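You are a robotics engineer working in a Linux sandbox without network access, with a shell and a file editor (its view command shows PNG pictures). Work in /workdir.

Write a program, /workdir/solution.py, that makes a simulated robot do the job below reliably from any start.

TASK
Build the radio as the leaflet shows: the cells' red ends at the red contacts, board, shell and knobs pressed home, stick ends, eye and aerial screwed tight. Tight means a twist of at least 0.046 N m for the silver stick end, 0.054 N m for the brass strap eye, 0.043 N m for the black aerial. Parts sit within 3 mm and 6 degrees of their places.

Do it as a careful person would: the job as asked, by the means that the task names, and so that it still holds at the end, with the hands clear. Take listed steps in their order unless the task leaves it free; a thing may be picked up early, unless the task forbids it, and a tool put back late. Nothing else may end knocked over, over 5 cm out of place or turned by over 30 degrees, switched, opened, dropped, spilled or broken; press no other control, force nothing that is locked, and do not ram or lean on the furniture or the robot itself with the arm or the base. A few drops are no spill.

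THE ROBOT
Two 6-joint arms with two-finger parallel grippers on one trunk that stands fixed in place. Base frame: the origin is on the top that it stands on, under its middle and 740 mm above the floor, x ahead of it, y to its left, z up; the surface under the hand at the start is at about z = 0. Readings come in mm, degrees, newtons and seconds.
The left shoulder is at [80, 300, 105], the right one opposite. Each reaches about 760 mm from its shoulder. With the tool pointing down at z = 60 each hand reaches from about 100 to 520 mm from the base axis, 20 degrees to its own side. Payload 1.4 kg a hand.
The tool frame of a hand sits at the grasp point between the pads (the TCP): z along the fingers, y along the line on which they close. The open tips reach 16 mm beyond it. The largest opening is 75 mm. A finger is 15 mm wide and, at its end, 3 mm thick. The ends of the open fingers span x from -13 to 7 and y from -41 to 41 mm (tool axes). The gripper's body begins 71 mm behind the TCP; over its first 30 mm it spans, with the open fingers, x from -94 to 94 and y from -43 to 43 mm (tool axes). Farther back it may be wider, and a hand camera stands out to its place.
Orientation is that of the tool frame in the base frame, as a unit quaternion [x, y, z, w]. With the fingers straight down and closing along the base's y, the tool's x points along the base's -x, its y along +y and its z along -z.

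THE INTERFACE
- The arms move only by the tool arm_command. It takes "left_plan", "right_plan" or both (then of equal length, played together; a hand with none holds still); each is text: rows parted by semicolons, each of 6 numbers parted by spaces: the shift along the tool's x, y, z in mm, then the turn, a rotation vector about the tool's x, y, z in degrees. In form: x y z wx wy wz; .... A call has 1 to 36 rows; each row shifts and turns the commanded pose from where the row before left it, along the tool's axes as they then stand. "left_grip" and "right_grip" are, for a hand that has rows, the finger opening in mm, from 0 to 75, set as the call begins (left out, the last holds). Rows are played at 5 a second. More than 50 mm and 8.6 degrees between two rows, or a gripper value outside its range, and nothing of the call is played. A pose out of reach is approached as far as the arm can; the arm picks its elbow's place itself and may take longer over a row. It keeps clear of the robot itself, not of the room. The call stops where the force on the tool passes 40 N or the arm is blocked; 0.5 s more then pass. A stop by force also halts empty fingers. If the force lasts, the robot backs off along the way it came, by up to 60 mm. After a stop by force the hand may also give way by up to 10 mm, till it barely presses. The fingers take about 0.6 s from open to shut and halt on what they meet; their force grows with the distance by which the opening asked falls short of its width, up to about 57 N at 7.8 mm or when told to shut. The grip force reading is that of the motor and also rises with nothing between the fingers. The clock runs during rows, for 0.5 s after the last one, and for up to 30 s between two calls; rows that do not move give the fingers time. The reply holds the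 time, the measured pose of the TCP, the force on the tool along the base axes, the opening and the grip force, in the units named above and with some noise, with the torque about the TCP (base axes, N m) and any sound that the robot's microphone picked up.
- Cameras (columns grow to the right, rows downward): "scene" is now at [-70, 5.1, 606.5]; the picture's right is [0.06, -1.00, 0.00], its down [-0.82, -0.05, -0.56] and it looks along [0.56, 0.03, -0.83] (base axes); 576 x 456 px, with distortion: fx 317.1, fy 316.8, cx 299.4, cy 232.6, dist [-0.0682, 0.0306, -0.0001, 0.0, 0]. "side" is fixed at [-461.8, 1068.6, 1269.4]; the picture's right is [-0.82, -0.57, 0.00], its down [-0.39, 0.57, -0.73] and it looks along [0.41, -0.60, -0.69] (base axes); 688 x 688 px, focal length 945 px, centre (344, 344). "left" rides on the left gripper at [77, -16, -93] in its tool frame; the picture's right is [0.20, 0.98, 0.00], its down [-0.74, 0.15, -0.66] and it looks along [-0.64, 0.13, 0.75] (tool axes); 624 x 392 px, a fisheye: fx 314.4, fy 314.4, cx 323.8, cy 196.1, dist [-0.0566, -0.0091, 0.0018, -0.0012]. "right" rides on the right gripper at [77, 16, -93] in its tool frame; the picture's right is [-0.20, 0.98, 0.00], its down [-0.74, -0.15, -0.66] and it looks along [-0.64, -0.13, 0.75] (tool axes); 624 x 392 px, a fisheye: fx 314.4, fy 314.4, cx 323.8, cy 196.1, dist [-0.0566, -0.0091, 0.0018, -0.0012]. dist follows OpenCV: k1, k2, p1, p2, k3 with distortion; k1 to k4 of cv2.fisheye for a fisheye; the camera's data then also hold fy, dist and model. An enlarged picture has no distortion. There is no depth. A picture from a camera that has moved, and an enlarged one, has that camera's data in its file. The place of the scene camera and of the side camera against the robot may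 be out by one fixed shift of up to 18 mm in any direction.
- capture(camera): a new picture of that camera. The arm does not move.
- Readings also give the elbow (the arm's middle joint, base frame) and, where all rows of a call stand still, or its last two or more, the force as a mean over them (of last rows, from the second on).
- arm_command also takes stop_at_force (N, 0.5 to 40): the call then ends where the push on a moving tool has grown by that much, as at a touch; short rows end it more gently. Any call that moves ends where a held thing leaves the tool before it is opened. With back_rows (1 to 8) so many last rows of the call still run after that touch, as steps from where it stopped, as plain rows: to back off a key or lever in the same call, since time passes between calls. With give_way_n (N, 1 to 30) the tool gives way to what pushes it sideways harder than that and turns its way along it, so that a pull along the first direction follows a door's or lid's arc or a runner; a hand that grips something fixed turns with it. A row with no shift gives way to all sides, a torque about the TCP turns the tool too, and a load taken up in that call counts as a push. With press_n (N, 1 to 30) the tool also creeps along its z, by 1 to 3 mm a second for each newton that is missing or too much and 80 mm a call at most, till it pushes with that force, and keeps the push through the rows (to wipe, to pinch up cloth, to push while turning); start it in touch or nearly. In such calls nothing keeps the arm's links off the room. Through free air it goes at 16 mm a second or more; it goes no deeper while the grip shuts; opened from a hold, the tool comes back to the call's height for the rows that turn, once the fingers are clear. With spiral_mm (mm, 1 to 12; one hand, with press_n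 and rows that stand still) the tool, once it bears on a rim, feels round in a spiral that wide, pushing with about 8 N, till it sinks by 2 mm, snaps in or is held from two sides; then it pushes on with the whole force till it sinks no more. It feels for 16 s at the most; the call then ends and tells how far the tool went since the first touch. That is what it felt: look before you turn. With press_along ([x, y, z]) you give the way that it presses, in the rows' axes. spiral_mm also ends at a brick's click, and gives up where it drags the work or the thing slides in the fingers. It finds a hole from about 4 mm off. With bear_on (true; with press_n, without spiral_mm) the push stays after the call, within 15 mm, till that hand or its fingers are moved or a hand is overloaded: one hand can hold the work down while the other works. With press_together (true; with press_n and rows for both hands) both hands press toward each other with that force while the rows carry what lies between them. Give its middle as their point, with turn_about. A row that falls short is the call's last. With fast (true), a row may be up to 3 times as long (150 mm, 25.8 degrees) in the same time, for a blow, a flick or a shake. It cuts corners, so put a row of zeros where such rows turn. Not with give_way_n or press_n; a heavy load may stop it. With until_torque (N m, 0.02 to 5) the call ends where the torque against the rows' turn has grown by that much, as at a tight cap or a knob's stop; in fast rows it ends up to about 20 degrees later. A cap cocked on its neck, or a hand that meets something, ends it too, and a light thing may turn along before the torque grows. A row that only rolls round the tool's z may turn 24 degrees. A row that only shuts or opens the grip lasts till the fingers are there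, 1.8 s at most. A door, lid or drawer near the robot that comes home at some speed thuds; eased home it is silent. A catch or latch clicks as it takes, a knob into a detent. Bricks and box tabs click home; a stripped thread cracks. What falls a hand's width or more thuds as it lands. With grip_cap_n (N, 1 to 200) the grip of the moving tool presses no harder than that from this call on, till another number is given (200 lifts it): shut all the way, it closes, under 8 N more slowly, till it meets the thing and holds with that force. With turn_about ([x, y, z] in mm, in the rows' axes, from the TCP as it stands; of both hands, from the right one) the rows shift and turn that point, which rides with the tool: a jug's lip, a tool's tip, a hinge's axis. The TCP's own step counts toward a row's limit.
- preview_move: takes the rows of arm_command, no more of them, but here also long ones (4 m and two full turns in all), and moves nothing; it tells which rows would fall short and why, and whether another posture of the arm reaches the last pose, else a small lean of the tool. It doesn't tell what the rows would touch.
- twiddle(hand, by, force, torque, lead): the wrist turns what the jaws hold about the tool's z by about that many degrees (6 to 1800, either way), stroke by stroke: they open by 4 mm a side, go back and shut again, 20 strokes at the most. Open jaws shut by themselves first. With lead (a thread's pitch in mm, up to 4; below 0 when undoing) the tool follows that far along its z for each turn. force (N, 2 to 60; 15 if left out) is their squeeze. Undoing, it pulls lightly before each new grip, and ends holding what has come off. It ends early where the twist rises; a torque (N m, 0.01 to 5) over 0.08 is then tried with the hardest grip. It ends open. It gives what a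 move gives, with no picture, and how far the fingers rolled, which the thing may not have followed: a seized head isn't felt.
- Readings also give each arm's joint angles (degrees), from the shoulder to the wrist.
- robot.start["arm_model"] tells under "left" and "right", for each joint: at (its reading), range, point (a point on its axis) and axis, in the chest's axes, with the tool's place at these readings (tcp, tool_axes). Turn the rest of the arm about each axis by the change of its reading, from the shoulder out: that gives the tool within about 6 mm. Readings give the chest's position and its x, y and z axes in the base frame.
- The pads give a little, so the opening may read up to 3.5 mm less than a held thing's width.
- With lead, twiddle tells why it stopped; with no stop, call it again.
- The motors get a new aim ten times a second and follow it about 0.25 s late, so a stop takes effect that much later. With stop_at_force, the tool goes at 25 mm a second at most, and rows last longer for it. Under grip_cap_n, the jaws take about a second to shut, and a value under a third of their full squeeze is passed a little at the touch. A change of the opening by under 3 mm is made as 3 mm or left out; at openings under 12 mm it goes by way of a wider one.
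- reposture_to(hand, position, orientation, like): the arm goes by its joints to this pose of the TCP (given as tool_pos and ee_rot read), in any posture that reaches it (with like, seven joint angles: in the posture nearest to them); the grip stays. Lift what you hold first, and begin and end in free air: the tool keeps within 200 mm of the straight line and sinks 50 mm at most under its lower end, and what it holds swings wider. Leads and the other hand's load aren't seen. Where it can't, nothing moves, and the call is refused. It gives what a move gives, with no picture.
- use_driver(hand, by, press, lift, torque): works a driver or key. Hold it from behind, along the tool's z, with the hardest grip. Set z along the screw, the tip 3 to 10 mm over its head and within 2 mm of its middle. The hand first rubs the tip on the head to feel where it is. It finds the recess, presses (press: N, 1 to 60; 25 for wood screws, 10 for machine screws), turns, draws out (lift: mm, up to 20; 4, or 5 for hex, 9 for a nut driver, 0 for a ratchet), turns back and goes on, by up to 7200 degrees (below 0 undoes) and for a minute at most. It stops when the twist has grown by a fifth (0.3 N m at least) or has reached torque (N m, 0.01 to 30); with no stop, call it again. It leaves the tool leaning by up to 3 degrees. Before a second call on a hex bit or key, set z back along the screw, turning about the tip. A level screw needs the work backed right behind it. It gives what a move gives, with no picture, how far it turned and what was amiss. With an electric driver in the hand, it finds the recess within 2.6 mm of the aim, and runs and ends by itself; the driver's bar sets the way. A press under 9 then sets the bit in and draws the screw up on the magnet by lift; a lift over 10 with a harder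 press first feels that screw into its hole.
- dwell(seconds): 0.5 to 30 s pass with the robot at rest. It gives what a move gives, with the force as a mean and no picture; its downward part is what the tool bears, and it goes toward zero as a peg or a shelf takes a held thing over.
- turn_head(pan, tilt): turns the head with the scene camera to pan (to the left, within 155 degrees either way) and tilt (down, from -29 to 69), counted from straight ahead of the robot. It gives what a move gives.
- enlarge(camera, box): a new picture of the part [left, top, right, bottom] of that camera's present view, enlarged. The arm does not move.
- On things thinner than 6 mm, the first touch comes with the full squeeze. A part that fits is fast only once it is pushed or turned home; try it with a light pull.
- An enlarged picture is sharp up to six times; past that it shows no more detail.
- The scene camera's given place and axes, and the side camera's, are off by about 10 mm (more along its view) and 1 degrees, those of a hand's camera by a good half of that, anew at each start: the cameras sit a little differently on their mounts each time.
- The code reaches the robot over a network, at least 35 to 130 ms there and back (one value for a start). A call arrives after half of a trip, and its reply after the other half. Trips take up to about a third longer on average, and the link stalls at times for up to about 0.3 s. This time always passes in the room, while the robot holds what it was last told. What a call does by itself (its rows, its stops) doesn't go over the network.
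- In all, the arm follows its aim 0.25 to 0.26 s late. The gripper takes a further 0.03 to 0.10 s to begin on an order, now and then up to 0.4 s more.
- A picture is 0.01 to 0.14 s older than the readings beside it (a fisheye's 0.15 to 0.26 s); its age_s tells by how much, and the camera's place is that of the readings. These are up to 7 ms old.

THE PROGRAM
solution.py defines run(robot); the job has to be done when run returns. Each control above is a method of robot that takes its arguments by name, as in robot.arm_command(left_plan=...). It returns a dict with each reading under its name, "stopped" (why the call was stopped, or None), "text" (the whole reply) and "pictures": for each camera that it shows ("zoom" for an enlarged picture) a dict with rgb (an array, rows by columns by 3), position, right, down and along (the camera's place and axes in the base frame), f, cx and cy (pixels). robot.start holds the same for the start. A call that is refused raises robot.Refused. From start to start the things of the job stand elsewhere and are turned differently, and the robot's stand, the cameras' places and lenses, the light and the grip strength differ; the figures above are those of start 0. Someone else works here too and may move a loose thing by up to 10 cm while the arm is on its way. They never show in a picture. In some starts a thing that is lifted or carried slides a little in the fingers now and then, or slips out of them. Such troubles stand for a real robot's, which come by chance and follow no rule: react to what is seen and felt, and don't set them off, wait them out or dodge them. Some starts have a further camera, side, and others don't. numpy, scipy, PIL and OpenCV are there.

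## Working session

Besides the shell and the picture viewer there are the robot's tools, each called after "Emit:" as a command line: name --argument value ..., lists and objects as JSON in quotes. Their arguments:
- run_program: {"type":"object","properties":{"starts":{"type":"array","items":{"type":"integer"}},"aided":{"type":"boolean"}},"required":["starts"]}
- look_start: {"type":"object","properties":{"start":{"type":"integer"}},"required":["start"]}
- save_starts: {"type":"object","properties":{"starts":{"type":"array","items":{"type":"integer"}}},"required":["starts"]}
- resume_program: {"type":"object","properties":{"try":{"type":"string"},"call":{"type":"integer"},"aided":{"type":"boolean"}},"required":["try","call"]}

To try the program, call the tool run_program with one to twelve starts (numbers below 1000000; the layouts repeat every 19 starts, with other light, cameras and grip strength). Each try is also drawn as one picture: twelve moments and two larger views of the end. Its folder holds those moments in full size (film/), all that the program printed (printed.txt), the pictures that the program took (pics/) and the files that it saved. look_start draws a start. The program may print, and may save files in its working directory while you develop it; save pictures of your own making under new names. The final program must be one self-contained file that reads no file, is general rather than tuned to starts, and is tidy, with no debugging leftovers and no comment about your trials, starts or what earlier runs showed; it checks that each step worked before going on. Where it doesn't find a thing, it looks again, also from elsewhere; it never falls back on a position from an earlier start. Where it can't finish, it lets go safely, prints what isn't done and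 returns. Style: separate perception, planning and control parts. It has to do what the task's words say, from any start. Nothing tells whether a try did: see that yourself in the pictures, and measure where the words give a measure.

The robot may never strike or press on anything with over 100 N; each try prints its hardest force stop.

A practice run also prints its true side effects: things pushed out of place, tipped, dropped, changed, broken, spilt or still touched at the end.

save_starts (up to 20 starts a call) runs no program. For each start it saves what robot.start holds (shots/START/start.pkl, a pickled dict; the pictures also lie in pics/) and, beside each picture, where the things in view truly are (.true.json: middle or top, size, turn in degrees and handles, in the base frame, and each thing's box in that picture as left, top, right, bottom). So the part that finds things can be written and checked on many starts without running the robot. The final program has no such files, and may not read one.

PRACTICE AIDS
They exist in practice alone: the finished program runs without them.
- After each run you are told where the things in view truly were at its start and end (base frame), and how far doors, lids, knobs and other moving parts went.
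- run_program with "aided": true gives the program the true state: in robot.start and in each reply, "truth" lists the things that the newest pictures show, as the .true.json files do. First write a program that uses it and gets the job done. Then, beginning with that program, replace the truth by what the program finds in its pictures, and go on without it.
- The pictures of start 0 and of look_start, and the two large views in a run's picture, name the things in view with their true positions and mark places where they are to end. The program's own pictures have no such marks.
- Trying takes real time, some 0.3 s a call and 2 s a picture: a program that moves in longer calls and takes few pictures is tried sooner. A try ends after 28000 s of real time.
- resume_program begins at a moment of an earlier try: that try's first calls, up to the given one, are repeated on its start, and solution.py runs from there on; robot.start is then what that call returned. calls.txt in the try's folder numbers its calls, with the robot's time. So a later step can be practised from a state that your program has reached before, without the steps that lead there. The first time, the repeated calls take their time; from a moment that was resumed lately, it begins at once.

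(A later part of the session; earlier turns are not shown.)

Emit:
run_program --starts '[115,116,117,118,120,121,125,126,127,129,130,132]' --aided true

```text
start 115: the program ran to its end; ended at 1695 s after 917 calls; force stops 0; side effects: none; picture: runs/027_start115/film.png
truly, at the start (base frame, mm): yellow cell middle [155.0, 31.0, 9.0], turned -68.0 degrees; yellow cell middle [300.0, -10.0, 17.0], turned -90.0 degrees; black display middle [207.0, -37.0, 22.0], turned 18.0 degrees; purple radio module middle [231.0, -278.0, 30.0], turned -60.0 degrees; red gimbal middle [466.0, 267.0, 32.0], turned -162.0 degrees; orange switch middle [347.0, -175.0, 32.0], turned -117.0 degrees; blue gimbal middle [378.0, -274.0, 32.0], turned 140.0 degrees; orange switch middle [359.0, -113.0, 32.0], turned 34.0 degrees; green main board middle [310.0, -110.0, 15.0], turned -90.0 degrees; white front shell middle [255.0, 448.0, 21.0], turned 45.0 degrees; silver stick end middle [405.0, -140.0, 14.0], turned -119.0 degrees; black knob middle [212.0, 252.0, 16.0], turned 89.0 degrees; silver stick end middle [336.0, -212.0, 14.0], turned 119.0 degrees; black knob middle [280.0, 282.0, 16.0], turned 175.0 degrees; brass strap eye middle [379.0, 261.0, 16.0], turned 180.0 degrees; black aerial middle [455.0, -10.0, 48.0], turned -90.0 degrees
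truly, at the end (base frame, mm): yellow cell middle [257.0, 183.0, 23.0], turned -91.0 degrees; yellow cell middle [256.0, 101.0, 22.0], turned -91.0 degrees; black display middle [284.0, 142.0, 27.0], turned -90.0 degrees; purple radio module middle [371.0, 141.0, 35.0], turned 91.0 degrees; red gimbal middle [321.0, 195.0, 37.0], turned 91.0 degrees; orange switch middle [373.0, 213.0, 37.0], turned 89.0 degrees; blue gimbal middle [320.0, 87.0, 36.0], turned -89.0 degrees; orange switch middle [371.0, 68.0, 37.0], turned 89.0 degrees; green main board middle [330.0, 141.0, 25.0], turned -91.0 degrees; white front shell middle [316.0, 141.0, 33.0], turned -91.0 degrees; silver stick end middle [320.0, 87.0, 61.0], turned -165.0 degrees; black knob middle [371.0, 97.0, 55.0], turned 74.0 degrees; silver stick end middle [321.0, 195.0, 61.0], turned 132.0 degrees; black knob middle [372.0, 185.0, 56.0], turned 41.0 degrees; brass strap eye middle [305.0, 141.0, 59.0], turned -73.0 degrees; black aerial middle [371.0, 141.0, 88.0], turned -105.0 degrees
601 stick end 0 the fingers did not close on the stick end
The radio is built.
real 3244 cpu 202

start 116: the program ran to its end; ended at 1671 s after 911 calls; force stops 0; side effects: none; picture: runs/027_start116/film.png
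truly, at the start (base frame, mm): yellow cell middle [200.0, -10.0, 17.0], turned -90.0 degrees; yellow cell middle [250.0, -10.0, 17.0], turned -90.0 degrees; black display middle [297.0, -273.0, 22.0], turned -179.0 degrees; purple radio module middle [186.0, -227.0, 30.0], turned -24.0 degrees; red gimbal middle [408.0, 238.0, 32.0], turned -140.0 degrees; orange switch middle [167.0, -32.0, 32.0], turned -150.0 degrees; blue gimbal middle [391.0, -183.0, 32.0], turned -140.0 degrees; orange switch middle [354.0, -101.0, 32.0], turned 112.0 degrees; green main board middle [252.0, -123.0, 15.0], turned -32.0 degrees; white front shell middle [232.0, 501.0, 21.0], turned -50.0 degrees; silver stick end middle [334.0, -194.0, 14.0], turned -68.0 degrees; black knob middle [216.0, 257.0, 16.0], turned -136.0 degrees; silver stick end middle [385.0, -253.0, 14.0], turned -172.0 degrees; black knob middle [248.0, 316.0, 16.0], turned 71.0 degrees; brass strap eye middle [377.0, 316.0, 16.0], turned -93.0 degrees; black aerial middle [405.0, -10.0, 48.0], turned -90.0 degrees
truly, at the end (base frame, mm): yellow cell middle [204.0, 98.0, 22.0], turned -91.0 degrees; yellow cell middle [206.0, 182.0, 22.0], turned -91.0 degrees; black display middle [233.0, 140.0, 26.0], turned -91.0 degrees; purple radio module middle [320.0, 139.0, 34.0], turned 90.0 degrees; red gimbal middle [270.0, 194.0, 36.0], turned -180.0 degrees; orange switch middle [322.0, 212.0, 36.0], turned 89.0 degrees; blue gimbal middle [268.0, 86.0, 36.0], turned -180.0 degrees; orange switch middle [320.0, 66.0, 36.0], turned 88.0 degrees; green main board middle [279.0, 140.0, 24.0], turned -91.0 degrees; white front shell middle [265.0, 140.0, 33.0], turned -91.0 degrees; silver stick end middle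 [268.0, 86.0, 60.0], turned -130.0 degrees; black knob middle [319.0, 95.0, 54.0], turned -166.0 degrees; silver stick end middle [270.0, 194.0, 60.0], turned -29.0 degrees; black knob middle [321.0, 183.0, 54.0], turned -4.0 degrees; brass strap eye middle [254.0, 140.0, 58.0], turned 22.0 degrees; black aerial middle [320.0, 139.0, 87.0], turned 10.0 degrees
193 radio module 0 the radio module is not where it was
The radio is built.
real 3399 cpu 220

start 117: the program ran to its end; ended at 2314 s after 1417 calls; force stops 0; side effects: none; picture: runs/027_start117/film.png
truly, at the start (base frame, mm): yellow cell middle [200.0, 40.0, 17.0], turned -90.0 degrees; yellow cell middle [250.0, 40.0, 17.0], turned -90.0 degrees; black display middle [172.0, -44.0, 22.0], turned 47.0 degrees; purple radio module middle [167.0, -166.0, 30.0], turned -36.0 degrees; red gimbal middle [391.0, 91.0, 32.0], turned 101.0 degrees; orange switch middle [297.0, -34.0, 32.0], turned -150.0 degrees; blue gimbal middle [394.0, -186.0, 32.0], turned 54.0 degrees; orange switch middle [170.0, -262.0, 10.0], turned -9.0 degrees; green main board middle [250.0, -32.0, 15.0], turned -108.0 degrees; white front shell middle [336.0, 537.0, 21.0], turned -89.0 degrees; silver stick end middle [390.0, -99.0, 14.0], turned 70.0 degrees; black knob middle [159.0, 329.0, 16.0], turned -117.0 degrees; silver stick end middle [305.0, -244.0, 6.0], turned -50.0 degrees; black knob middle [255.0, 325.0, 16.0], turned -90.0 degrees; brass strap eye middle [377.0, 337.0, 16.0], turned -10.0 degrees; black aerial middle [405.0, 40.0, 48.0], turned -90.0 degrees
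truly, at the end (base frame, mm): yellow cell middle [205.0, 233.0, 22.0], turned -91.0 degrees; yellow cell middle [204.0, 149.0, 22.0], turned -91.0 degrees; black display middle [232.0, 191.0, 26.0], turned -91.0 degrees; purple radio module middle [320.0, 189.0, 34.0], turned -90.0 degrees; red gimbal middle [270.0, 244.0, 36.0], turned -180.0 degrees; orange switch middle [323.0, 262.0, 36.0], turned -91.0 degrees; blue gimbal middle [268.0, 136.0, 36.0], turned -180.0 degrees; orange switch middle [320.0, 116.0, 36.0], turned -90.0 degrees; green main board middle [279.0, 190.0, 24.0], turned -91.0 degrees; white front shell middle [265.0, 190.0, 33.0], turned -91.0 degrees; silver stick end middle [270.0, 244.0, 60.0], turned -74.0 degrees; black knob middle [319.0, 145.0, 54.0], turned -25.0 degrees; silver stick end middle [268.0, 136.0, 60.0], turned -164.0 degrees; black knob middle [321.0, 233.0, 54.0], turned 133.0 degrees; brass strap eye middle [254.0, 190.0, 58.0], turned 89.0 degrees; black aerial middle [320.0, 189.0, 87.0], turned -27.0 degrees
413 switch 0 no hand can get the switch to its seat
426 switch 0 no hand can get the switch to its seat
438 switch 0 no hand can get the switch to its seat
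450 switch 0 no hand can get the switch to its seat
462 switch 0 no hand can get the switch to its seat
474 switch 0 no hand can get the switch to its seat
746 knob 1 the fingers did not close on the knob
762 knob 1 the knob is not where it was
800 knob 1 no hand can get the knob to its seat
839 knob 1 no hand can get the knob to its seat
878 knob 1 no hand can get the knob to its seat
917 knob 1 no hand can get the knob to its seat
956 knob 1 no hand can get the knob to its seat
995 knob 1 no hand can get the knob to its seat
1034 knob 1 the knob is not where it was
The radio is built.
real 4535 cpu 547

start 118: the program ran to its end; ended at 2339 s after 1596 calls; force stops 0; side effects: none; picture: runs/027_start118/film.png
truly, at the start (base frame, mm): yellow cell middle [154.0, -24.0, 9.0], turned -108.0 degrees; yellow cell middle [300.0, -110.0, 17.0], turned -90.0 degrees; black display middle [484.0, -222.0, 22.0], turned -62.0 degrees; purple radio module middle [307.0, -375.0, 30.0], turned -103.0 degrees; red gimbal middle [483.0, 0.0, 32.0], turned 103.0 degrees; orange switch middle [444.0, -377.0, 32.0], turned -159.0 degrees; blue gimbal middle [223.0, -358.0, 32.0], turned 156.0 degrees; orange switch middle [474.0, -311.0, 32.0], turned -30.0 degrees; green main board middle [310.0, -210.0, 15.0], turned -90.0 degrees; white front shell middle [322.0, 383.0, 21.0], turned 45.0 degrees; silver stick end middle [397.0, -245.0, 14.0], turned -160.0 degrees; black knob middle [250.0, 175.0, 16.0], turned -90.0 degrees; silver stick end middle [413.0, -323.0, 14.0], turned -104.0 degrees; black knob middle [302.0, 193.0, 16.0], turned 83.0 degrees; brass strap eye middle [436.0, 219.0, 16.0], turned -29.0 degrees; black aerial middle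 [455.0, -110.0, 48.0], turned -90.0 degrees
truly, at the end (base frame, mm): yellow cell middle [256.0, 84.0, 22.0], turned -91.0 degrees; yellow cell middle [255.0, -1.0, 22.0], turned -91.0 degrees; black display middle [283.0, 41.0, 26.0], turned -90.0 degrees; purple radio module middle [371.0, 40.0, 34.0], turned 90.0 degrees; red gimbal middle [320.0, 94.0, 36.0], turned -90.0 degrees; orange switch middle [373.0, 112.0, 36.0], turned -91.0 degrees; blue gimbal middle [319.0, -14.0, 36.0], turned -180.0 degrees; orange switch middle [371.0, -34.0, 36.0], turned 89.0 degrees; green main board middle [330.0, 40.0, 24.0], turned -91.0 degrees; white front shell middle [316.0, 40.0, 33.0], turned -91.0 degrees; silver stick end middle [319.0, -14.0, 60.0], turned -39.0 degrees; black knob middle [370.0, -4.0, 54.0], turned -90.0 degrees; silver stick end middle [320.0, 94.0, 60.0], turned -47.0 degrees; black knob middle [371.0, 84.0, 54.0], turned -21.0 degrees; brass strap eye middle [305.0, 41.0, 58.0], turned -115.0 degrees; black aerial middle [371.0, 40.0, 87.0], turned 173.0 degrees
697 front shell 0 the front shell has shifted too far in the fingers
952 front shell 0 the front shell has shifted too far in the fingers
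1047 strap eye 0 the fingers did not close on the strap eye
The radio is built.
real 5006 cpu 340

start 120: the program ran to its end; ended at 813 s after 522 calls; force stops 0; side effects: none; picture: runs/027_start120/film.png
truly, at the start (base frame, mm): yellow cell middle [65.0, -14.0, 9.0], turned 99.0 degrees; yellow cell middle [250.0, -60.0, 17.0], turned -90.0 degrees; black display middle [392.0, -217.0, 22.0], turned 69.0 degrees; purple radio module middle [142.0, -108.0, 27.0], turned -11.0 degrees; red gimbal middle [425.0, 57.0, 32.0], turned -98.0 degrees; orange switch middle [216.0, -300.0, 32.0], turned 176.0 degrees; blue gimbal middle [410.0, -306.0, 32.0], turned -19.0 degrees; orange switch middle [349.0, -292.0, 32.0], turned -159.0 degrees; green main board middle [224.0, -143.0, 15.0], turned -48.0 degrees; white front shell middle [264.0, 350.0, 21.0], turned 87.0 degrees; silver stick end middle [319.0, -205.0, 14.0], turned 85.0 degrees; black knob middle [137.0, 256.0, 8.0], turned -94.0 degrees; silver stick end middle [297.0, -261.0, 14.0], turned 130.0 degrees; black knob middle [196.0, 227.0, 16.0], turned 130.0 degrees; brass strap eye middle [310.0, 225.0, 21.0], turned -90.0 degrees; black aerial middle [405.0, -60.0, 48.0], turned -90.0 degrees
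truly, at the end (base frame, mm): yellow cell middle [65.0, -14.0, 9.0], turned 99.0 degrees; yellow cell middle [205.0, 131.0, 22.0], turned -90.0 degrees; black display middle [392.0, -217.0, 22.0], turned 69.0 degrees; purple radio module middle [142.0, -108.0, 27.0], turned -11.0 degrees; red gimbal middle [425.0, 57.0, 32.0], turned -98.0 degrees; orange switch middle [216.0, -300.0, 32.0], turned 176.0 degrees; blue gimbal middle [410.0, -306.0, 32.0], turned -19.0 degrees; orange switch middle [349.0, -292.0, 32.0], turned -159.0 degrees; green main board middle [279.0, 90.0, 24.0], turned -90.0 degrees; white front shell middle [264.0, 350.0, 21.0], turned 87.0 degrees; silver stick end middle [318.0, -204.0, 14.0], turned 101.0 degrees; black knob middle [137.0, 256.0, 8.0], turned -94.0 degrees; silver stick end middle [297.0, -260.0, 14.0], turned 123.0 degrees; black knob middle [196.0, 227.0, 16.0], turned 130.0 degrees; brass strap eye middle [310.0, 225.0, 21.0], turned -90.0 degrees; black aerial middle [405.0, -60.0, 48.0], turned -90.0 degrees
236 cell 1 the fingers did not close on the cell
264 cell 1 the fingers did not close on the cell
292 cell 1 the fingers did not close on the cell
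320 cell 1 the fingers did not close on the cell
346 cell 1 the fingers did not close on the cell
376 cell 1 the fingers did not close on the cell
402 cell 1 the fingers did not close on the cell
432 cell 1 the fingers did not close on the cell
462 cell 1 the fingers did not close on the cell
490 cell 1 the fingers did not close on the cell
520 cell 1 the fingers did not close on the cell
Giving up: the fingers did not close on the cell.
Not built in: cell, radio module, display, red gimbal, blue gimbal, switch, switch, front shell, strap eye, knob, knob, stick end, stick end, aerial.
real 1698 cpu 281

start 121: the program ran to its end; ended at 2735 s after 1673 calls; force stops 0; side effects: none; picture: runs/027_start121/film.png
truly, at the start (base frame, mm): yellow cell middle [250.0, -110.0, 17.0], turned -90.0 degrees; yellow cell middle [270.0, -96.0, 17.0], turned 89.0 degrees; black display middle [466.0, -349.0, 22.0], turned 158.0 degrees; purple radio module middle [483.0, -184.0, 30.0], turned 179.0 degrees; red gimbal middle [442.0, 88.0, 32.0], turned -50.0 degrees; orange switch middle [237.0, -357.0, 32.0], turned -180.0 degrees; blue gimbal middle [418.0, -234.0, 32.0], turned -134.0 degrees; orange switch middle [173.0, -273.0, 8.0], turned 159.0 degrees; green main board middle [288.0, -204.0, 15.0], turned -173.0 degrees; white front shell middle [268.0, 391.0, 21.0], turned 54.0 degrees; silver stick end middle [409.0, -298.0, 14.0], turned 179.0 degrees; black knob middle [196.0, 171.0, 8.0], turned -31.0 degrees; silver stick end middle [335.0, -363.0, 14.0], turned -103.0 degrees; black knob middle [284.0, 175.0, 16.0], turned 135.0 degrees; brass strap eye middle [330.0, 152.0, 16.0], turned -2.0 degrees; black aerial middle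 [455.0, -110.0, 48.0], turned -90.0 degrees
truly, at the end (base frame, mm): yellow cell middle [256.0, 82.0, 22.0], turned -90.0 degrees; yellow cell middle [256.0, -2.0, 22.0], turned -90.0 degrees; black display middle [283.0, 41.0, 26.0], turned -90.0 degrees; purple radio module middle [371.0, 41.0, 34.0], turned 91.0 degrees; red gimbal middle [320.0, 95.0, 36.0], turned -89.0 degrees; orange switch middle [372.0, 113.0, 36.0], turned 90.0 degrees; blue gimbal middle [320.0, -13.0, 36.0], turned -89.0 degrees; orange switch middle [372.0, -32.0, 36.0], turned -90.0 degrees; green main board middle [330.0, 41.0, 24.0], turned -90.0 degrees; white front shell middle [316.0, 41.0, 33.0], turned -90.0 degrees; silver stick end middle [320.0, 95.0, 60.0], turned -74.0 degrees; black knob middle [371.0, -3.0, 54.0], turned 29.0 degrees; silver stick end middle [320.0, -13.0, 60.0], turned 133.0 degrees; black knob middle [371.0, 85.0, 54.0], turned 15.0 degrees; brass strap eye middle [305.0, 41.0, 58.0], turned -17.0 degrees; black aerial middle [371.0, 41.0, 87.0], turned 52.0 degrees
251 radio module 0 the right arm stopped short: stopped in row 4 (right hand): the held thing left the tool; the commanded pose is now the measured one
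565 front shell 0 the left arm stopped short: stopped in row 25 (left hand): the held thing left the tool; the commanded pose is now the measured one
615 front shell 0 the switch is not on its seat
658 switch 0 the switch is not where it was
695 switch 0 the switch is not where it was
762 switch 0 the switch is not where it was
917 switch 0 the switch is not where it was
1007 switch 0 no hand can get the switch to its seat
1030 switch 0 the switch is not where it was
1116 switch 0 the left arm stopped short: out of reach
The radio is built.
real 5475 cpu 718

start 125: the program ran to its end; ended at 1985 s after 1195 calls; force stops 0; side effects: none; picture: runs/027_start125/film.png
truly, at the start (base frame, mm): yellow cell middle [250.0, 40.0, 17.0], turned -90.0 degrees; yellow cell middle [300.0, 40.0, 17.0], turned -90.0 degrees; black display middle [245.0, -149.0, 22.0], turned 81.0 degrees; purple radio module middle [223.0, -229.0, 30.0], turned -5.0 degrees; red gimbal middle [454.0, 130.0, 32.0], turned -131.0 degrees; orange switch middle [430.0, -36.0, 32.0], turned 153.0 degrees; blue gimbal middle [359.0, -239.0, 30.0], turned -61.0 degrees; orange switch middle [469.0, -205.0, 32.0], turned 161.0 degrees; green main board middle [310.0, -60.0, 15.0], turned -90.0 degrees; white front shell middle [313.0, 511.0, 21.0], turned 88.0 degrees; silver stick end middle [430.0, -87.0, 14.0], turned 121.0 degrees; black knob middle [245.0, 333.0, 16.0], turned 127.0 degrees; silver stick end middle [414.0, -144.0, 14.0], turned -101.0 degrees; black knob middle [310.0, 345.0, 16.0], turned 51.0 degrees; brass strap eye middle [430.0, 286.0, 16.0], turned 163.0 degrees; black aerial middle [455.0, 40.0, 48.0], turned -90.0 degrees
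truly, at the end (base frame, mm): yellow cell middle [255.0, 149.0, 22.0], turned -91.0 degrees; yellow cell middle [255.0, 233.0, 22.0], turned -90.0 degrees; black display middle [282.0, 191.0, 26.0], turned -90.0 degrees; purple radio module middle [370.0, 190.0, 34.0], turned 91.0 degrees; red gimbal middle [320.0, 244.0, 36.0], turned -180.0 degrees; orange switch middle [372.0, 262.0, 36.0], turned 90.0 degrees; blue gimbal middle [318.0, 136.0, 36.0], turned 90.0 degrees; orange switch middle [371.0, 117.0, 36.0], turned -91.0 degrees; green main board middle [329.0, 190.0, 24.0], turned -91.0 degrees; white front shell middle [315.0, 190.0, 33.0], turned -91.0 degrees; silver stick end middle [320.0, 244.0, 60.0], turned -48.0 degrees; black knob middle [370.0, 234.0, 54.0], turned 52.0 degrees; silver stick end middle [318.0, 136.0, 60.0], turned -44.0 degrees; black knob middle [370.0, 146.0, 54.0], turned 95.0 degrees; brass strap eye middle [304.0, 190.0, 58.0], turned 16.0 degrees; black aerial middle [370.0, 190.0, 87.0], turned 49.0 degrees
160 cell 0 the left arm stopped short: stopped in row 4 (left hand): the held thing left the tool; the commanded pose is now the measured one
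333 display 0 the display has shifted too far in the fingers
567 front shell 0 the left arm stopped short: stopped in row 10 (left hand): the held thing left the tool; the commanded pose is now the measured one
614 front shell 0 the front shell has shifted too far in the fingers
The radio is built.
real 3913 cpu 312

start 126: the program ran to its end; ended at 2326 s after 1395 calls; force stops 0; side effects: none; picture: runs/027_start126/film.png
truly, at the start (base frame, mm): yellow cell middle [200.0, -60.0, 17.0], turned -90.0 degrees; yellow cell middle [250.0, -60.0, 17.0], turned -90.0 degrees; black display middle [235.0, -325.0, 22.0], turned -64.0 degrees; purple radio module middle [156.0, -42.0, 30.0], turned -81.0 degrees; red gimbal middle [446.0, -19.0, 32.0], turned -179.0 degrees; orange switch middle [485.0, -149.0, 10.0], turned 109.0 degrees; blue gimbal middle [415.0, -289.0, 32.0], turned 111.0 degrees; orange switch middle [340.0, -170.0, 32.0], turned 65.0 degrees; green main board middle [260.0, -160.0, 15.0], turned -90.0 degrees; white front shell middle [267.0, 447.0, 21.0], turned -109.0 degrees; silver stick end middle [330.0, -220.0, 18.0], turned -90.0 degrees; black knob middle [132.0, 270.0, 8.0], turned -93.0 degrees; silver stick end middle [310.0, -265.0, 14.0], turned -22.0 degrees; black knob middle [229.0, 307.0, 16.0], turned -62.0 degrees; brass strap eye middle [298.0, 250.0, 16.0], turned -156.0 degrees; black aerial middle [405.0, -60.0, 48.0], turned -90.0 degrees
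truly, at the end (base frame, mm): yellow cell middle [206.0, 48.0, 22.0], turned -90.0 degrees; yellow cell middle [206.0, 132.0, 22.0], turned -90.0 degrees; black display middle [233.0, 91.0, 26.0], turned -90.0 degrees; purple radio module middle [321.0, 91.0, 34.0], turned -89.0 degrees; red gimbal middle [270.0, 145.0, 36.0], turned -89.0 degrees; orange switch middle [322.0, 17.0, 36.0], turned -90.0 degrees; blue gimbal middle [270.0, 37.0, 36.0], turned -179.0 degrees; orange switch middle [322.0, 164.0, 36.0], turned 90.0 degrees; green main board middle [280.0, 91.0, 24.0], turned -90.0 degrees; white front shell middle [266.0, 91.0, 33.0], turned -90.0 degrees; silver stick end middle [270.0, 145.0, 60.0], turned -134.0 degrees; black knob middle [321.0, 47.0, 54.0], turned 138.0 degrees; silver stick end middle [270.0, 37.0, 60.0], turned 134.0 degrees; black knob middle [321.0, 135.0, 54.0], turned -151.0 degrees; brass strap eye middle [255.0, 91.0, 58.0], turned -71.0 degrees; black aerial middle [321.0, 91.0, 87.0], turned -158.0 degrees
242 main board 0 the main board does not go into its guides
1077 stick end 0 the stick end does not go into its guides
1323 aerial 0 the aerial has shifted too far in the fingers
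The radio is built.
real 4507 cpu 334

start 127: the program ran to its end; ended at 2168 s after 1301 calls; force stops 0; side effects: none; picture: runs/027_start127/film.png
truly, at the start (base frame, mm): yellow cell middle [206.0, -16.0, 17.0], turned 24.0 degrees; yellow cell middle [323.0, -87.0, 17.0], turned -170.0 degrees; black display middle [225.0, -115.0, 22.0], turned 172.0 degrees; purple radio module middle [215.0, -217.0, 30.0], turned 52.0 degrees; red gimbal middle [483.0, 160.0, 32.0], turned -161.0 degrees; orange switch middle [296.0, -276.0, 32.0], turned -104.0 degrees; blue gimbal middle [452.0, -193.0, 32.0], turned -36.0 degrees; orange switch middle [422.0, -327.0, 8.0], turned -104.0 degrees; green main board middle [283.0, -130.0, 15.0], turned -93.0 degrees; white front shell middle [314.0, 473.0, 21.0], turned 61.0 degrees; silver stick end middle [352.0, -169.0, 14.0], turned 147.0 degrees; black knob middle [244.0, 332.0, 16.0], turned -173.0 degrees; silver stick end middle [348.0, -254.0, 14.0], turned -126.0 degrees; black knob middle [305.0, 275.0, 16.0], turned -90.0 degrees; brass strap eye middle [362.0, 321.0, 16.0], turned 108.0 degrees; black aerial middle [455.0, -10.0, 48.0], turned -90.0 degrees
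truly, at the end (base frame, mm): yellow cell middle [256.0, 182.0, 22.0], turned -90.0 degrees; yellow cell middle [255.0, 98.0, 22.0], turned -90.0 degrees; black display middle [282.0, 141.0, 26.0], turned -90.0 degrees; purple radio module middle [370.0, 140.0, 34.0], turned 91.0 degrees; red gimbal middle [320.0, 194.0, 36.0], turned -179.0 degrees; orange switch middle [372.0, 213.0, 36.0], turned 90.0 degrees; blue gimbal middle [319.0, 86.0, 36.0], turned 1.0 degrees; orange switch middle [371.0, 67.0, 36.0], turned -90.0 degrees; green main board middle [329.0, 140.0, 24.0], turned -90.0 degrees; white front shell middle [315.0, 140.0, 33.0], turned -90.0 degrees; silver stick end middle [320.0, 194.0, 60.0], turned 105.0 degrees; black knob middle [371.0, 184.0, 54.0], turned 110.0 degrees; silver stick end middle [319.0, 86.0, 60.0], turned 102.0 degrees; black knob middle [370.0, 96.0, 54.0], turned -90.0 degrees; brass strap eye middle [304.0, 140.0, 58.0], turned 68.0 degrees; black aerial middle [370.0, 140.0, 87.0], turned 179.0 degrees
113 main board 0 the main board is not where it was
712 front shell 0 the front shell has shifted too far in the fingers
The radio is built.
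real 4338 cpu 308

start 129: the program ran to its end; ended at 1841 s after 1069 calls; force stops 0; side effects: none; picture: runs/027_start129/film.png
truly, at the start (base frame, mm): yellow cell middle [200.0, 40.0, 17.0], turned -90.0 degrees; yellow cell middle [250.0, 40.0, 17.0], turned -90.0 degrees; black display middle [336.0, -98.0, 22.0], turned 20.0 degrees; purple radio module middle [142.0, -217.0, 27.0], turned -51.0 degrees; red gimbal middle [413.0, 152.0, 32.0], turned -137.0 degrees; orange switch middle [319.0, -54.0, 32.0], turned -152.0 degrees; blue gimbal middle [444.0, -89.0, 32.0], turned 43.0 degrees; orange switch middle [164.0, 34.0, 32.0], turned 48.0 degrees; green main board middle [266.0, -41.0, 15.0], turned 69.0 degrees; white front shell middle [304.0, 541.0, 21.0], turned -72.0 degrees; silver stick end middle [383.0, -151.0, 14.0], turned -109.0 degrees; black knob middle [200.0, 325.0, 16.0], turned -90.0 degrees; silver stick end middle [290.0, -212.0, 14.0], turned 155.0 degrees; black knob middle [219.0, 361.0, 16.0], turned -171.0 degrees; brass strap eye middle [292.0, 373.0, 16.0], turned -59.0 degrees; black aerial middle [405.0, 40.0, 48.0], turned -90.0 degrees
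truly, at the end (base frame, mm): yellow cell middle [205.0, 149.0, 22.0], turned -90.0 degrees; yellow cell middle [205.0, 232.0, 22.0], turned -90.0 degrees; black display middle [233.0, 190.0, 26.0], turned -90.0 degrees; purple radio module middle [321.0, 190.0, 34.0], turned 91.0 degrees; red gimbal middle [270.0, 244.0, 36.0], turned 1.0 degrees; orange switch middle [322.0, 117.0, 36.0], turned 90.0 degrees; blue gimbal middle [270.0, 136.0, 36.0], turned -89.0 degrees; orange switch middle [322.0, 263.0, 36.0], turned -89.0 degrees; green main board middle [280.0, 190.0, 24.0], turned -90.0 degrees; white front shell middle [266.0, 190.0, 33.0], turned -90.0 degrees; silver stick end middle [270.0, 244.0, 60.0], turned -174.0 degrees; black knob middle [321.0, 146.0, 54.0], turned -90.0 degrees; silver stick end middle [270.0, 136.0, 60.0], turned 179.0 degrees; black knob middle [321.0, 234.0, 54.0], turned 68.0 degrees; brass strap eye middle [255.0, 190.0, 58.0], turned -24.0 degrees; black aerial middle [321.0, 190.0, 87.0], turned -116.0 degrees
150 cell 0 the left arm stopped short: stopped in row 7 (left hand): the held thing left the tool; the commanded pose is now the measured one
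The radio is built.
real 3679 cpu 251

start 130: the program ran to its end; ended at 1847 s after 1006 calls; force stops 0; side effects: none; picture: runs/027_start130/film.png
truly, at the start (base frame, mm): yellow cell middle [250.0, -10.0, 17.0], turned -90.0 degrees; yellow cell middle [300.0, -10.0, 17.0], turned -90.0 degrees; black display middle [208.0, -151.0, 22.0], turned 158.0 degrees; purple radio module middle [477.0, -128.0, 30.0], turned 133.0 degrees; red gimbal middle [504.0, 10.0, 32.0], turned 158.0 degrees; orange switch middle [260.0, -185.0, 32.0], turned -14.0 degrees; blue gimbal middle [246.0, -294.0, 29.0], turned 159.0 degrees; orange switch middle [419.0, -181.0, 32.0], turned 95.0 degrees; green main board middle [319.0, -92.0, 15.0], turned 99.0 degrees; white front shell middle [278.0, 473.0, 21.0], turned 9.0 degrees; silver stick end middle [364.0, -136.0, 14.0], turned -139.0 degrees; black knob middle [196.0, 242.0, 8.0], turned -50.0 degrees; silver stick end middle [351.0, -254.0, 14.0], turned -158.0 degrees; black knob middle [298.0, 313.0, 16.0], turned 82.0 degrees; brass strap eye middle [387.0, 289.0, 16.0], turned -118.0 degrees; black aerial middle [455.0, -10.0, 48.0], turned -90.0 degrees
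truly, at the end (base frame, mm): yellow cell middle [255.0, 182.0, 22.0], turned -90.0 degrees; yellow cell middle [255.0, 99.0, 22.0], turned -90.0 degrees; black display middle [283.0, 140.0, 26.0], turned -90.0 degrees; purple radio module middle [371.0, 141.0, 34.0], turned -89.0 degrees; red gimbal middle [320.0, 195.0, 36.0], turned -179.0 degrees; orange switch middle [372.0, 67.0, 36.0], turned 90.0 degrees; blue gimbal middle [320.0, 87.0, 36.0], turned 1.0 degrees; orange switch middle [372.0, 214.0, 36.0], turned -90.0 degrees; green main board middle [330.0, 141.0, 24.0], turned -90.0 degrees; white front shell middle [316.0, 141.0, 33.0], turned -90.0 degrees; silver stick end middle [320.0, 195.0, 60.0], turned 68.0 degrees; black knob middle [371.0, 97.0, 54.0], turned 12.0 degrees; silver stick end middle [320.0, 87.0, 60.0], turned -115.0 degrees; black knob middle [371.0, 185.0, 54.0], turned 21.0 degrees; brass strap eye middle [305.0, 141.0, 58.0], turned 115.0 degrees; black aerial middle [371.0, 141.0, 87.0], turned -72.0 degrees
104 main board 0 the main board is not where it was
The radio is built.
real 3496 cpu 232

start 132: the program ran to its end; ended at 1975 s after 1068 calls; force stops 0; side effects: none; picture: runs/027_start132/film.png
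truly, at the start (base frame, mm): yellow cell middle [169.0, -43.0, 17.0], turned -33.0 degrees; yellow cell middle [250.0, -60.0, 17.0], turned -90.0 degrees; black display middle [212.0, -259.0, 22.0], turned 23.0 degrees; purple radio module middle [351.0, -309.0, 30.0], turned -22.0 degrees; red gimbal middle [391.0, 39.0, 32.0], turned 150.0 degrees; orange switch middle [158.0, -111.0, 32.0], turned -106.0 degrees; blue gimbal middle [425.0, -182.0, 32.0], turned -172.0 degrees; orange switch middle [126.0, -289.0, 10.0], turned 105.0 degrees; green main board middle [260.0, -160.0, 15.0], turned -90.0 degrees; white front shell middle [301.0, 364.0, 21.0], turned 145.0 degrees; silver stick end middle [367.0, -187.0, 14.0], turned 150.0 degrees; black knob middle [136.0, 184.0, 8.0], turned -86.0 degrees; silver stick end middle [326.0, -229.0, 14.0], turned -113.0 degrees; black knob middle [254.0, 211.0, 16.0], turned 79.0 degrees; brass strap eye middle [371.0, 183.0, 16.0], turned -15.0 degrees; black aerial middle [405.0, -60.0, 48.0], turned -90.0 degrees
truly, at the end (base frame, mm): yellow cell middle [205.0, 133.0, 22.0], turned -90.0 degrees; yellow cell middle [206.0, 49.0, 22.0], turned -90.0 degrees; black display middle [233.0, 90.0, 26.0], turned -90.0 degrees; purple radio module middle [321.0, 91.0, 34.0], turned 91.0 degrees; red gimbal middle [270.0, 145.0, 36.0], turned 91.0 degrees; orange switch middle [322.0, 164.0, 36.0], turned -90.0 degrees; blue gimbal middle [270.0, 37.0, 36.0], turned 91.0 degrees; orange switch middle [322.0, 18.0, 36.0], turned 90.0 degrees; green main board middle [280.0, 91.0, 24.0], turned -90.0 degrees; white front shell middle [266.0, 91.0, 33.0], turned -90.0 degrees; silver stick end middle [270.0, 145.0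, 60.0], turned -103.0 degrees; black knob middle [321.0, 47.0, 54.0], turned -102.0 degrees; silver stick end middle [270.0, 37.0, 60.0], turned -30.0 degrees; black knob middle [321.0, 135.0, 54.0], turned -71.0 degrees; brass strap eye middle [255.0, 91.0, 58.0], turned -20.0 degrees; black aerial middle [321.0, 91.0, 87.0], turned -85.0 degrees
674 knob 1 the left arm stopped short: out of reach
765 stick end 0 the stick end is not where it was
The radio is built.
real 3868 cpu 314
```

```bash
cd /workdir && export PYTHONPATH=$PYTHONPATH:/workdir/dev; cat dev/tr.sh; W=230 dev/tr.sh 027_start120 195 240 all | head -70; grep -h "mast" runs/027*/trace.txt | cut -c1-100 | grep true
```

```text
#!/bin/bash
# tr.sh RUNDIR FROM TO [all]
awk -v a=$2 -v b=$3 '{n=substr($0,2,4)+0} n>=a && n<=b' runs/$1/trace.txt | sed -E 's/ ?\|? ?stops so far: [0-9]+, the hardest at [0-9]+ N//; s/\(the readings are from after the stop\); the commanded pose is now the measured one//g; s/\| stopped in row.*//' | grep -v "\] *park$" | { if [ -z "$4" ]; then grep -v " \. . arm_com [0-9]*  \[[^]]*\] F \[[^]]*\] w [0-9.]* [-0-9.]* *$" | grep -v "{'[a-z]*_grip': [0-9.]*} \[[^]]*\] F \[[^]]*\] w [0-9.]* [-0-9.]* *$"; else cat; fi; } | sed 's/np.float64//; s/array//; s/  */ /g' | cut -c1-${W:-230}
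[ 195 281.8] . r arm_com 1 {'right_grip': 29.0} [255.11 93.74 34.32] F [-1.6, -2.4, 1.7] w 29.0 0.1 
[ 196 283.4] . r arm_com 5 [263.81 103.99 70.83] F [-3.8, -4.6, -2.3] w 29.0 0.1 
[ 196 283.4] STEP cell 0
[ 196 283.4] leg left slant 90 last True cost 8.1 take [232. -57. 31.] put [186. 134. 36.] q [ 65. 39. 71. 66. 85. -23.]
[ 196 283.4] leg left slant 90m last False cost 48.4 take [ 58. -11. 22.] put [390. 298. 30.] q [ 68. 17. 115. 49. 62. 78.]
[ 196 283.4] line_up cell 0
[ 196 283.4] leg left slant 90 last True cost 8.1 take [232. -57. 31.] put [186. 134. 36.] q [ 65. 39. 71. 66. 85. -23.]
[ 197 292.2] . r arm_com 33 [ 340.84 -253.77 433.24] F [-0.2, -0.1, -1.5] w 29.0 0.1 
[ 198 298.9] . l arm_com 30 {'left_grip': 42.0} [233.01 -55.18 74.66] F [-1.3, 0.2, -0.1] w 42.0 0.1 
[ 199 298.9] saw cell 0.9 [232. -56. 17.2] up [ 1. -0. -0.] vs truth [-0.2 1. 0.2]
[ 199 298.9] leg left slant 90 last True cost -0.9 take [232. -56. 31.] put [186. 134. 36.] q [ 65. 39. 71. 66. 85. -23.]
[ 199 298.9] take cell
[ 200 300.8] . l arm_com 3 {'left_grip': 28.0} [230.22 -54.98 62.01] F [0.0, 0.1, 1.5] w 28.0 0.1 
[ 201 303.2] . l arm_com 9 {'stop_at_force': 15} [231.93 -58.5 32.27] F [-0.5, 1.3, 0.6] w 28.0 0.0 
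[ 202 304.2] . l arm_com 2 [229.99 -56.58 28.61] F [0.0, 0.3, -0.3] w 28.0 0.0 
[ 203 305.4] . l arm_com 1 {'grip_cap_n': 45.0, 'left_grip': 0.0} [229.96 -57.73 30.25] F [-2.1, 3.9, 0.2] w 16.6 45.6 
[ 204 305.4] held cell 0.68 moved [-0.4 -0.05 -0.01] [-0.11 -0.06 -0. ] vs truth [-0.5 0.5 -0.2]
[ 205 307.1] . l arm_com 4 [230.07 -57.31 49.42] F [1.1, -1.3, -1.5] w 16.6 46.0 
[ 205 307.1] insert 0
[ 205 307.1] carry_over 0
[ 206 311.6] . l arm_com 19 [185.24 135.5 72.85] F [-0.8, 0.3, 0.0] w 16.6 45.6 
[ 206 311.6] aim 0
[ 207 311.6] held cell 0.66 moved [0.02 0.01 0.04] [ 0. -0.6 -0. ] vs truth [-0. 0.1 -0.4]
[ 207 311.6] radio seen off by [-0.04 0.59 0.04] [0.14 0.09 0.01] 
[ 207 311.6] MISS cell [-0.75 0.87 37.17] [-0.08 -0. 0.01]
[ 208 314.1] . l arm_com 7 {'stop_at_force': 15} [186.73 133.77 53.13] F [-0.1, 0.1, 0.0] w 16.6 45.5 
[ 209 314.1] held cell 0.66 moved [ 0.01 0.06 -0.04] [ 0.08 -0.17 -0. ] vs truth [ 0.3 0.4 -0.3]
[ 209 314.1] radio seen off by [-0.01 0.54 0.06] [0.14 0.11 0. ] 
[ 209 314.1] MISS cell [ 0.7 -0.78 17.46] [0.15 0. 0.02]
[ 210 315.6] . l arm_com 2 [185.82 132.58 49.86] F [1.8, -0.9, -0.5] w 16.6 45.6 
[ 211 315.6] held cell 0.68 moved [-0.01 -0.06 -0.02] [-0.15 -0.04 0. ] vs truth [ 1.2 0.8 -0.7]
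[ 211 315.6] radio seen off by [0.39 1.24 0.36] [0.11 0.03 0.21] 
[ 211 315.6] MISS cell [ 0.2 -1.95 13.95] [ 0.51 0.01 -0.45]
[ 212 316.9] . l arm_com 2 [186.44 132.41 51.66] F [-0.8, -0.5, -1.4] w 16.6 45.7 
[ 213 318.0] . l arm_com 2 [186.7 132.89 52.18] F [0.2, -1.4, -0.2] w 16.6 45.7 
[ 214 319.0] . l arm_com 2 [186.7 132.79 52.18] F [0.3, -0.9, -1.3] w 16.6 45.9 
[ 215 320.0] . l arm_com 2 [188.23 134.75 52.31] F [0.1, -2.8, 0.3] w 16.6 45.9 
[ 216 320.0] held cell 0.68 moved [0. 0.01 0. ] [ 0.05 0.01 -0. ] vs truth [ 0.6 0.6 -0.2]
[ 216 320.0] radio seen off by [-0.17 1.4 0.04] [0.12 0.15 0.16] 
[ 216 320.0] MISS cell [ 2.33 -0.65 16.69] [0.22 0. 0.17]
[ 217 321.4] . l arm_com 2 [185.34 133.82 52.34] F [1.1, -1.3, -0.3] w 16.6 45.6 
[ 218 321.4] held cell 0.65 moved [ 0.01 0.03 -0. ] [ 0.05 -0.01 -0. ] vs truth [1. 0.1 0.2]
[ 218 321.4] radio seen off by [0.32 0.85 0.53] [0.15 0.05 0.12] 
[ 218 321.4] MISS cell [-0.15 -0.33 16.26] [0.4 0. 0.39]
[ 219 322.9] . l arm_com 2 [185.36 133.52 52.14] F [-1.3, 1.1, -0.4] w 16.6 45.2 
[ 220 323.9] . l arm_com 2 [186.38 132.23 51.83] F [0.6, -1.8, -0.1] w 16.6 44.9 
[ 221 323.9] held cell 0.66 moved [0.01 0.03 0.01] [ 0.1 -0.02 -0. ] vs truth [ 0.6 0.2 -0.7]
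[ 221 323.9] radio seen off by [0.23 0.77 0.09] [0.13 0.05 0.09] 
[ 221 323.9] MISS cell [ 0.48 -2.31 16.16] [0.11 0. 0.35]
[ 221 323.9] enter
[ 222 327.2] . l arm_com 12 {'stop_at_force': 6} [186.69 134.09 38.81] F [0.4, -1.9, -0.9] w 16.6 45.9 
[ 223 327.2] held cell 0.65 moved [-0.01 -0.07 0.01] [-0.17 -0.1 -0. ] vs truth [ 0.5 0.7 -0.8]
[ 223 327.2] radio seen off by [0.65 0.73 0.07] [0.15 0.03 0.11] 
[ 223 327.2] MISS cell [-0.07 -0.64 3.13] [ 0.47 0. -0.13]
[ 223 327.2] fasten 0
[ 224 328.6] . l arm_com 1 {'left_grip': 23.0} [186.89 133.82 38.64] F [1.2, -1.9, 0.3] w 22.6 0.1 
[ 225 330.5] . l arm_com 6 [186.69 133.42 81.93] F [0.0, 0.1, -1.4] w 22.6 0.0 
[ 225 330.5] check cell
[ 226 330.5] radio seen off by [0.23 0.54 0.21] [-0.02 -0.02 0.05] 
[ 226 330.5] seated cell [-0.28 0.01 0.67 0.44] 0.89 seat vs truth [0. 0.8 0.5]
[ 226 330.5] STEP cell 1
[ 226 330.5] line_up cell 1
[ 226 330.5] leg left slant 90m last False cost 48.4 take [ 58. -11. 22.] put [390. 298. 30.] q [ 68. 17. 115. 49. 62. 78.]
[ 227 336.8] . l arm_com 19 {'left_grip': 75.0} [77.35 -5.97 66.76] F [0.1, -0.4, 0.3] w 74.6 0.1 
[ 228 336.8] saw cell 0.74 [ 46.2 -11.3 9.1] up [ 1. 0. -0.01] vs truth [-0.5 1.2 0.1]
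[ 228 336.8] leg left slant 90m last False cost 44.4 take [58. -9. 22.] put [390. 298. 30.] q [ 68. 17. 116. 49. 62. 78.]
[ 228 336.8] take cell
[ 229 339.8] . l arm_com 4 {'left_grip': 75.0} [68.23 -7.37 49.47] F [0.1, 0.0, 0.4] w 74.6 0.1 
[ 230 340.8] . l arm_com 9 {'stop_at_force': 15} [66.57 -8.06 42.86] F [-0.3, 0.2, 0.3] w 74.6 0.1 left hand out of reach, approached as far as the arm can: row 2 (row 2: the arm would meet the robot's body; short by 5.0 mm and 0.
[ 231 341.6] . l arm_com 2 [66.57 -7.95 42.76] F [-0.2, 0.3, 1.7] w 74.6 0.1 left hand out of reach, approached as far as the arm can: row 1 (row 1: the arm would meet the robot's body; short by 4.0 mm and 1.0 degrees)
[ 104  133.5] mast in true frame [-0.37  0.05 -0.21]
[ 103  138.0] mast in true frame [-0.31  0.12 -0.06]
[ 115  122.8] mast in true frame [-0.33 -0.01 -0.26]
[ 100  145.8] mast in true frame [-0.27 -0.08 -0.14]
[ 151  165.8] mast in true frame [-0.27 -0.16  0.01]
[ 113  129.9] mast in true frame [-0.31 -0.02 -0.03]
[ 102  142.1] mast in true frame [-0.45 -0.11 -0.13]
[ 102  156.1] mast in true frame [-0.12 -0.12 -0.03]
[ 109  141.1] mast in true frame [-0.17 -0.04 -0.06]
[ 101  141.2] mast in true frame [-0.41  0.16  0.12]
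[  99  122.7] mast in true frame [-0.42 -0.1   0.19]
[ 111  127.7] mast in true frame [-0.49  0.05  0.14]
```

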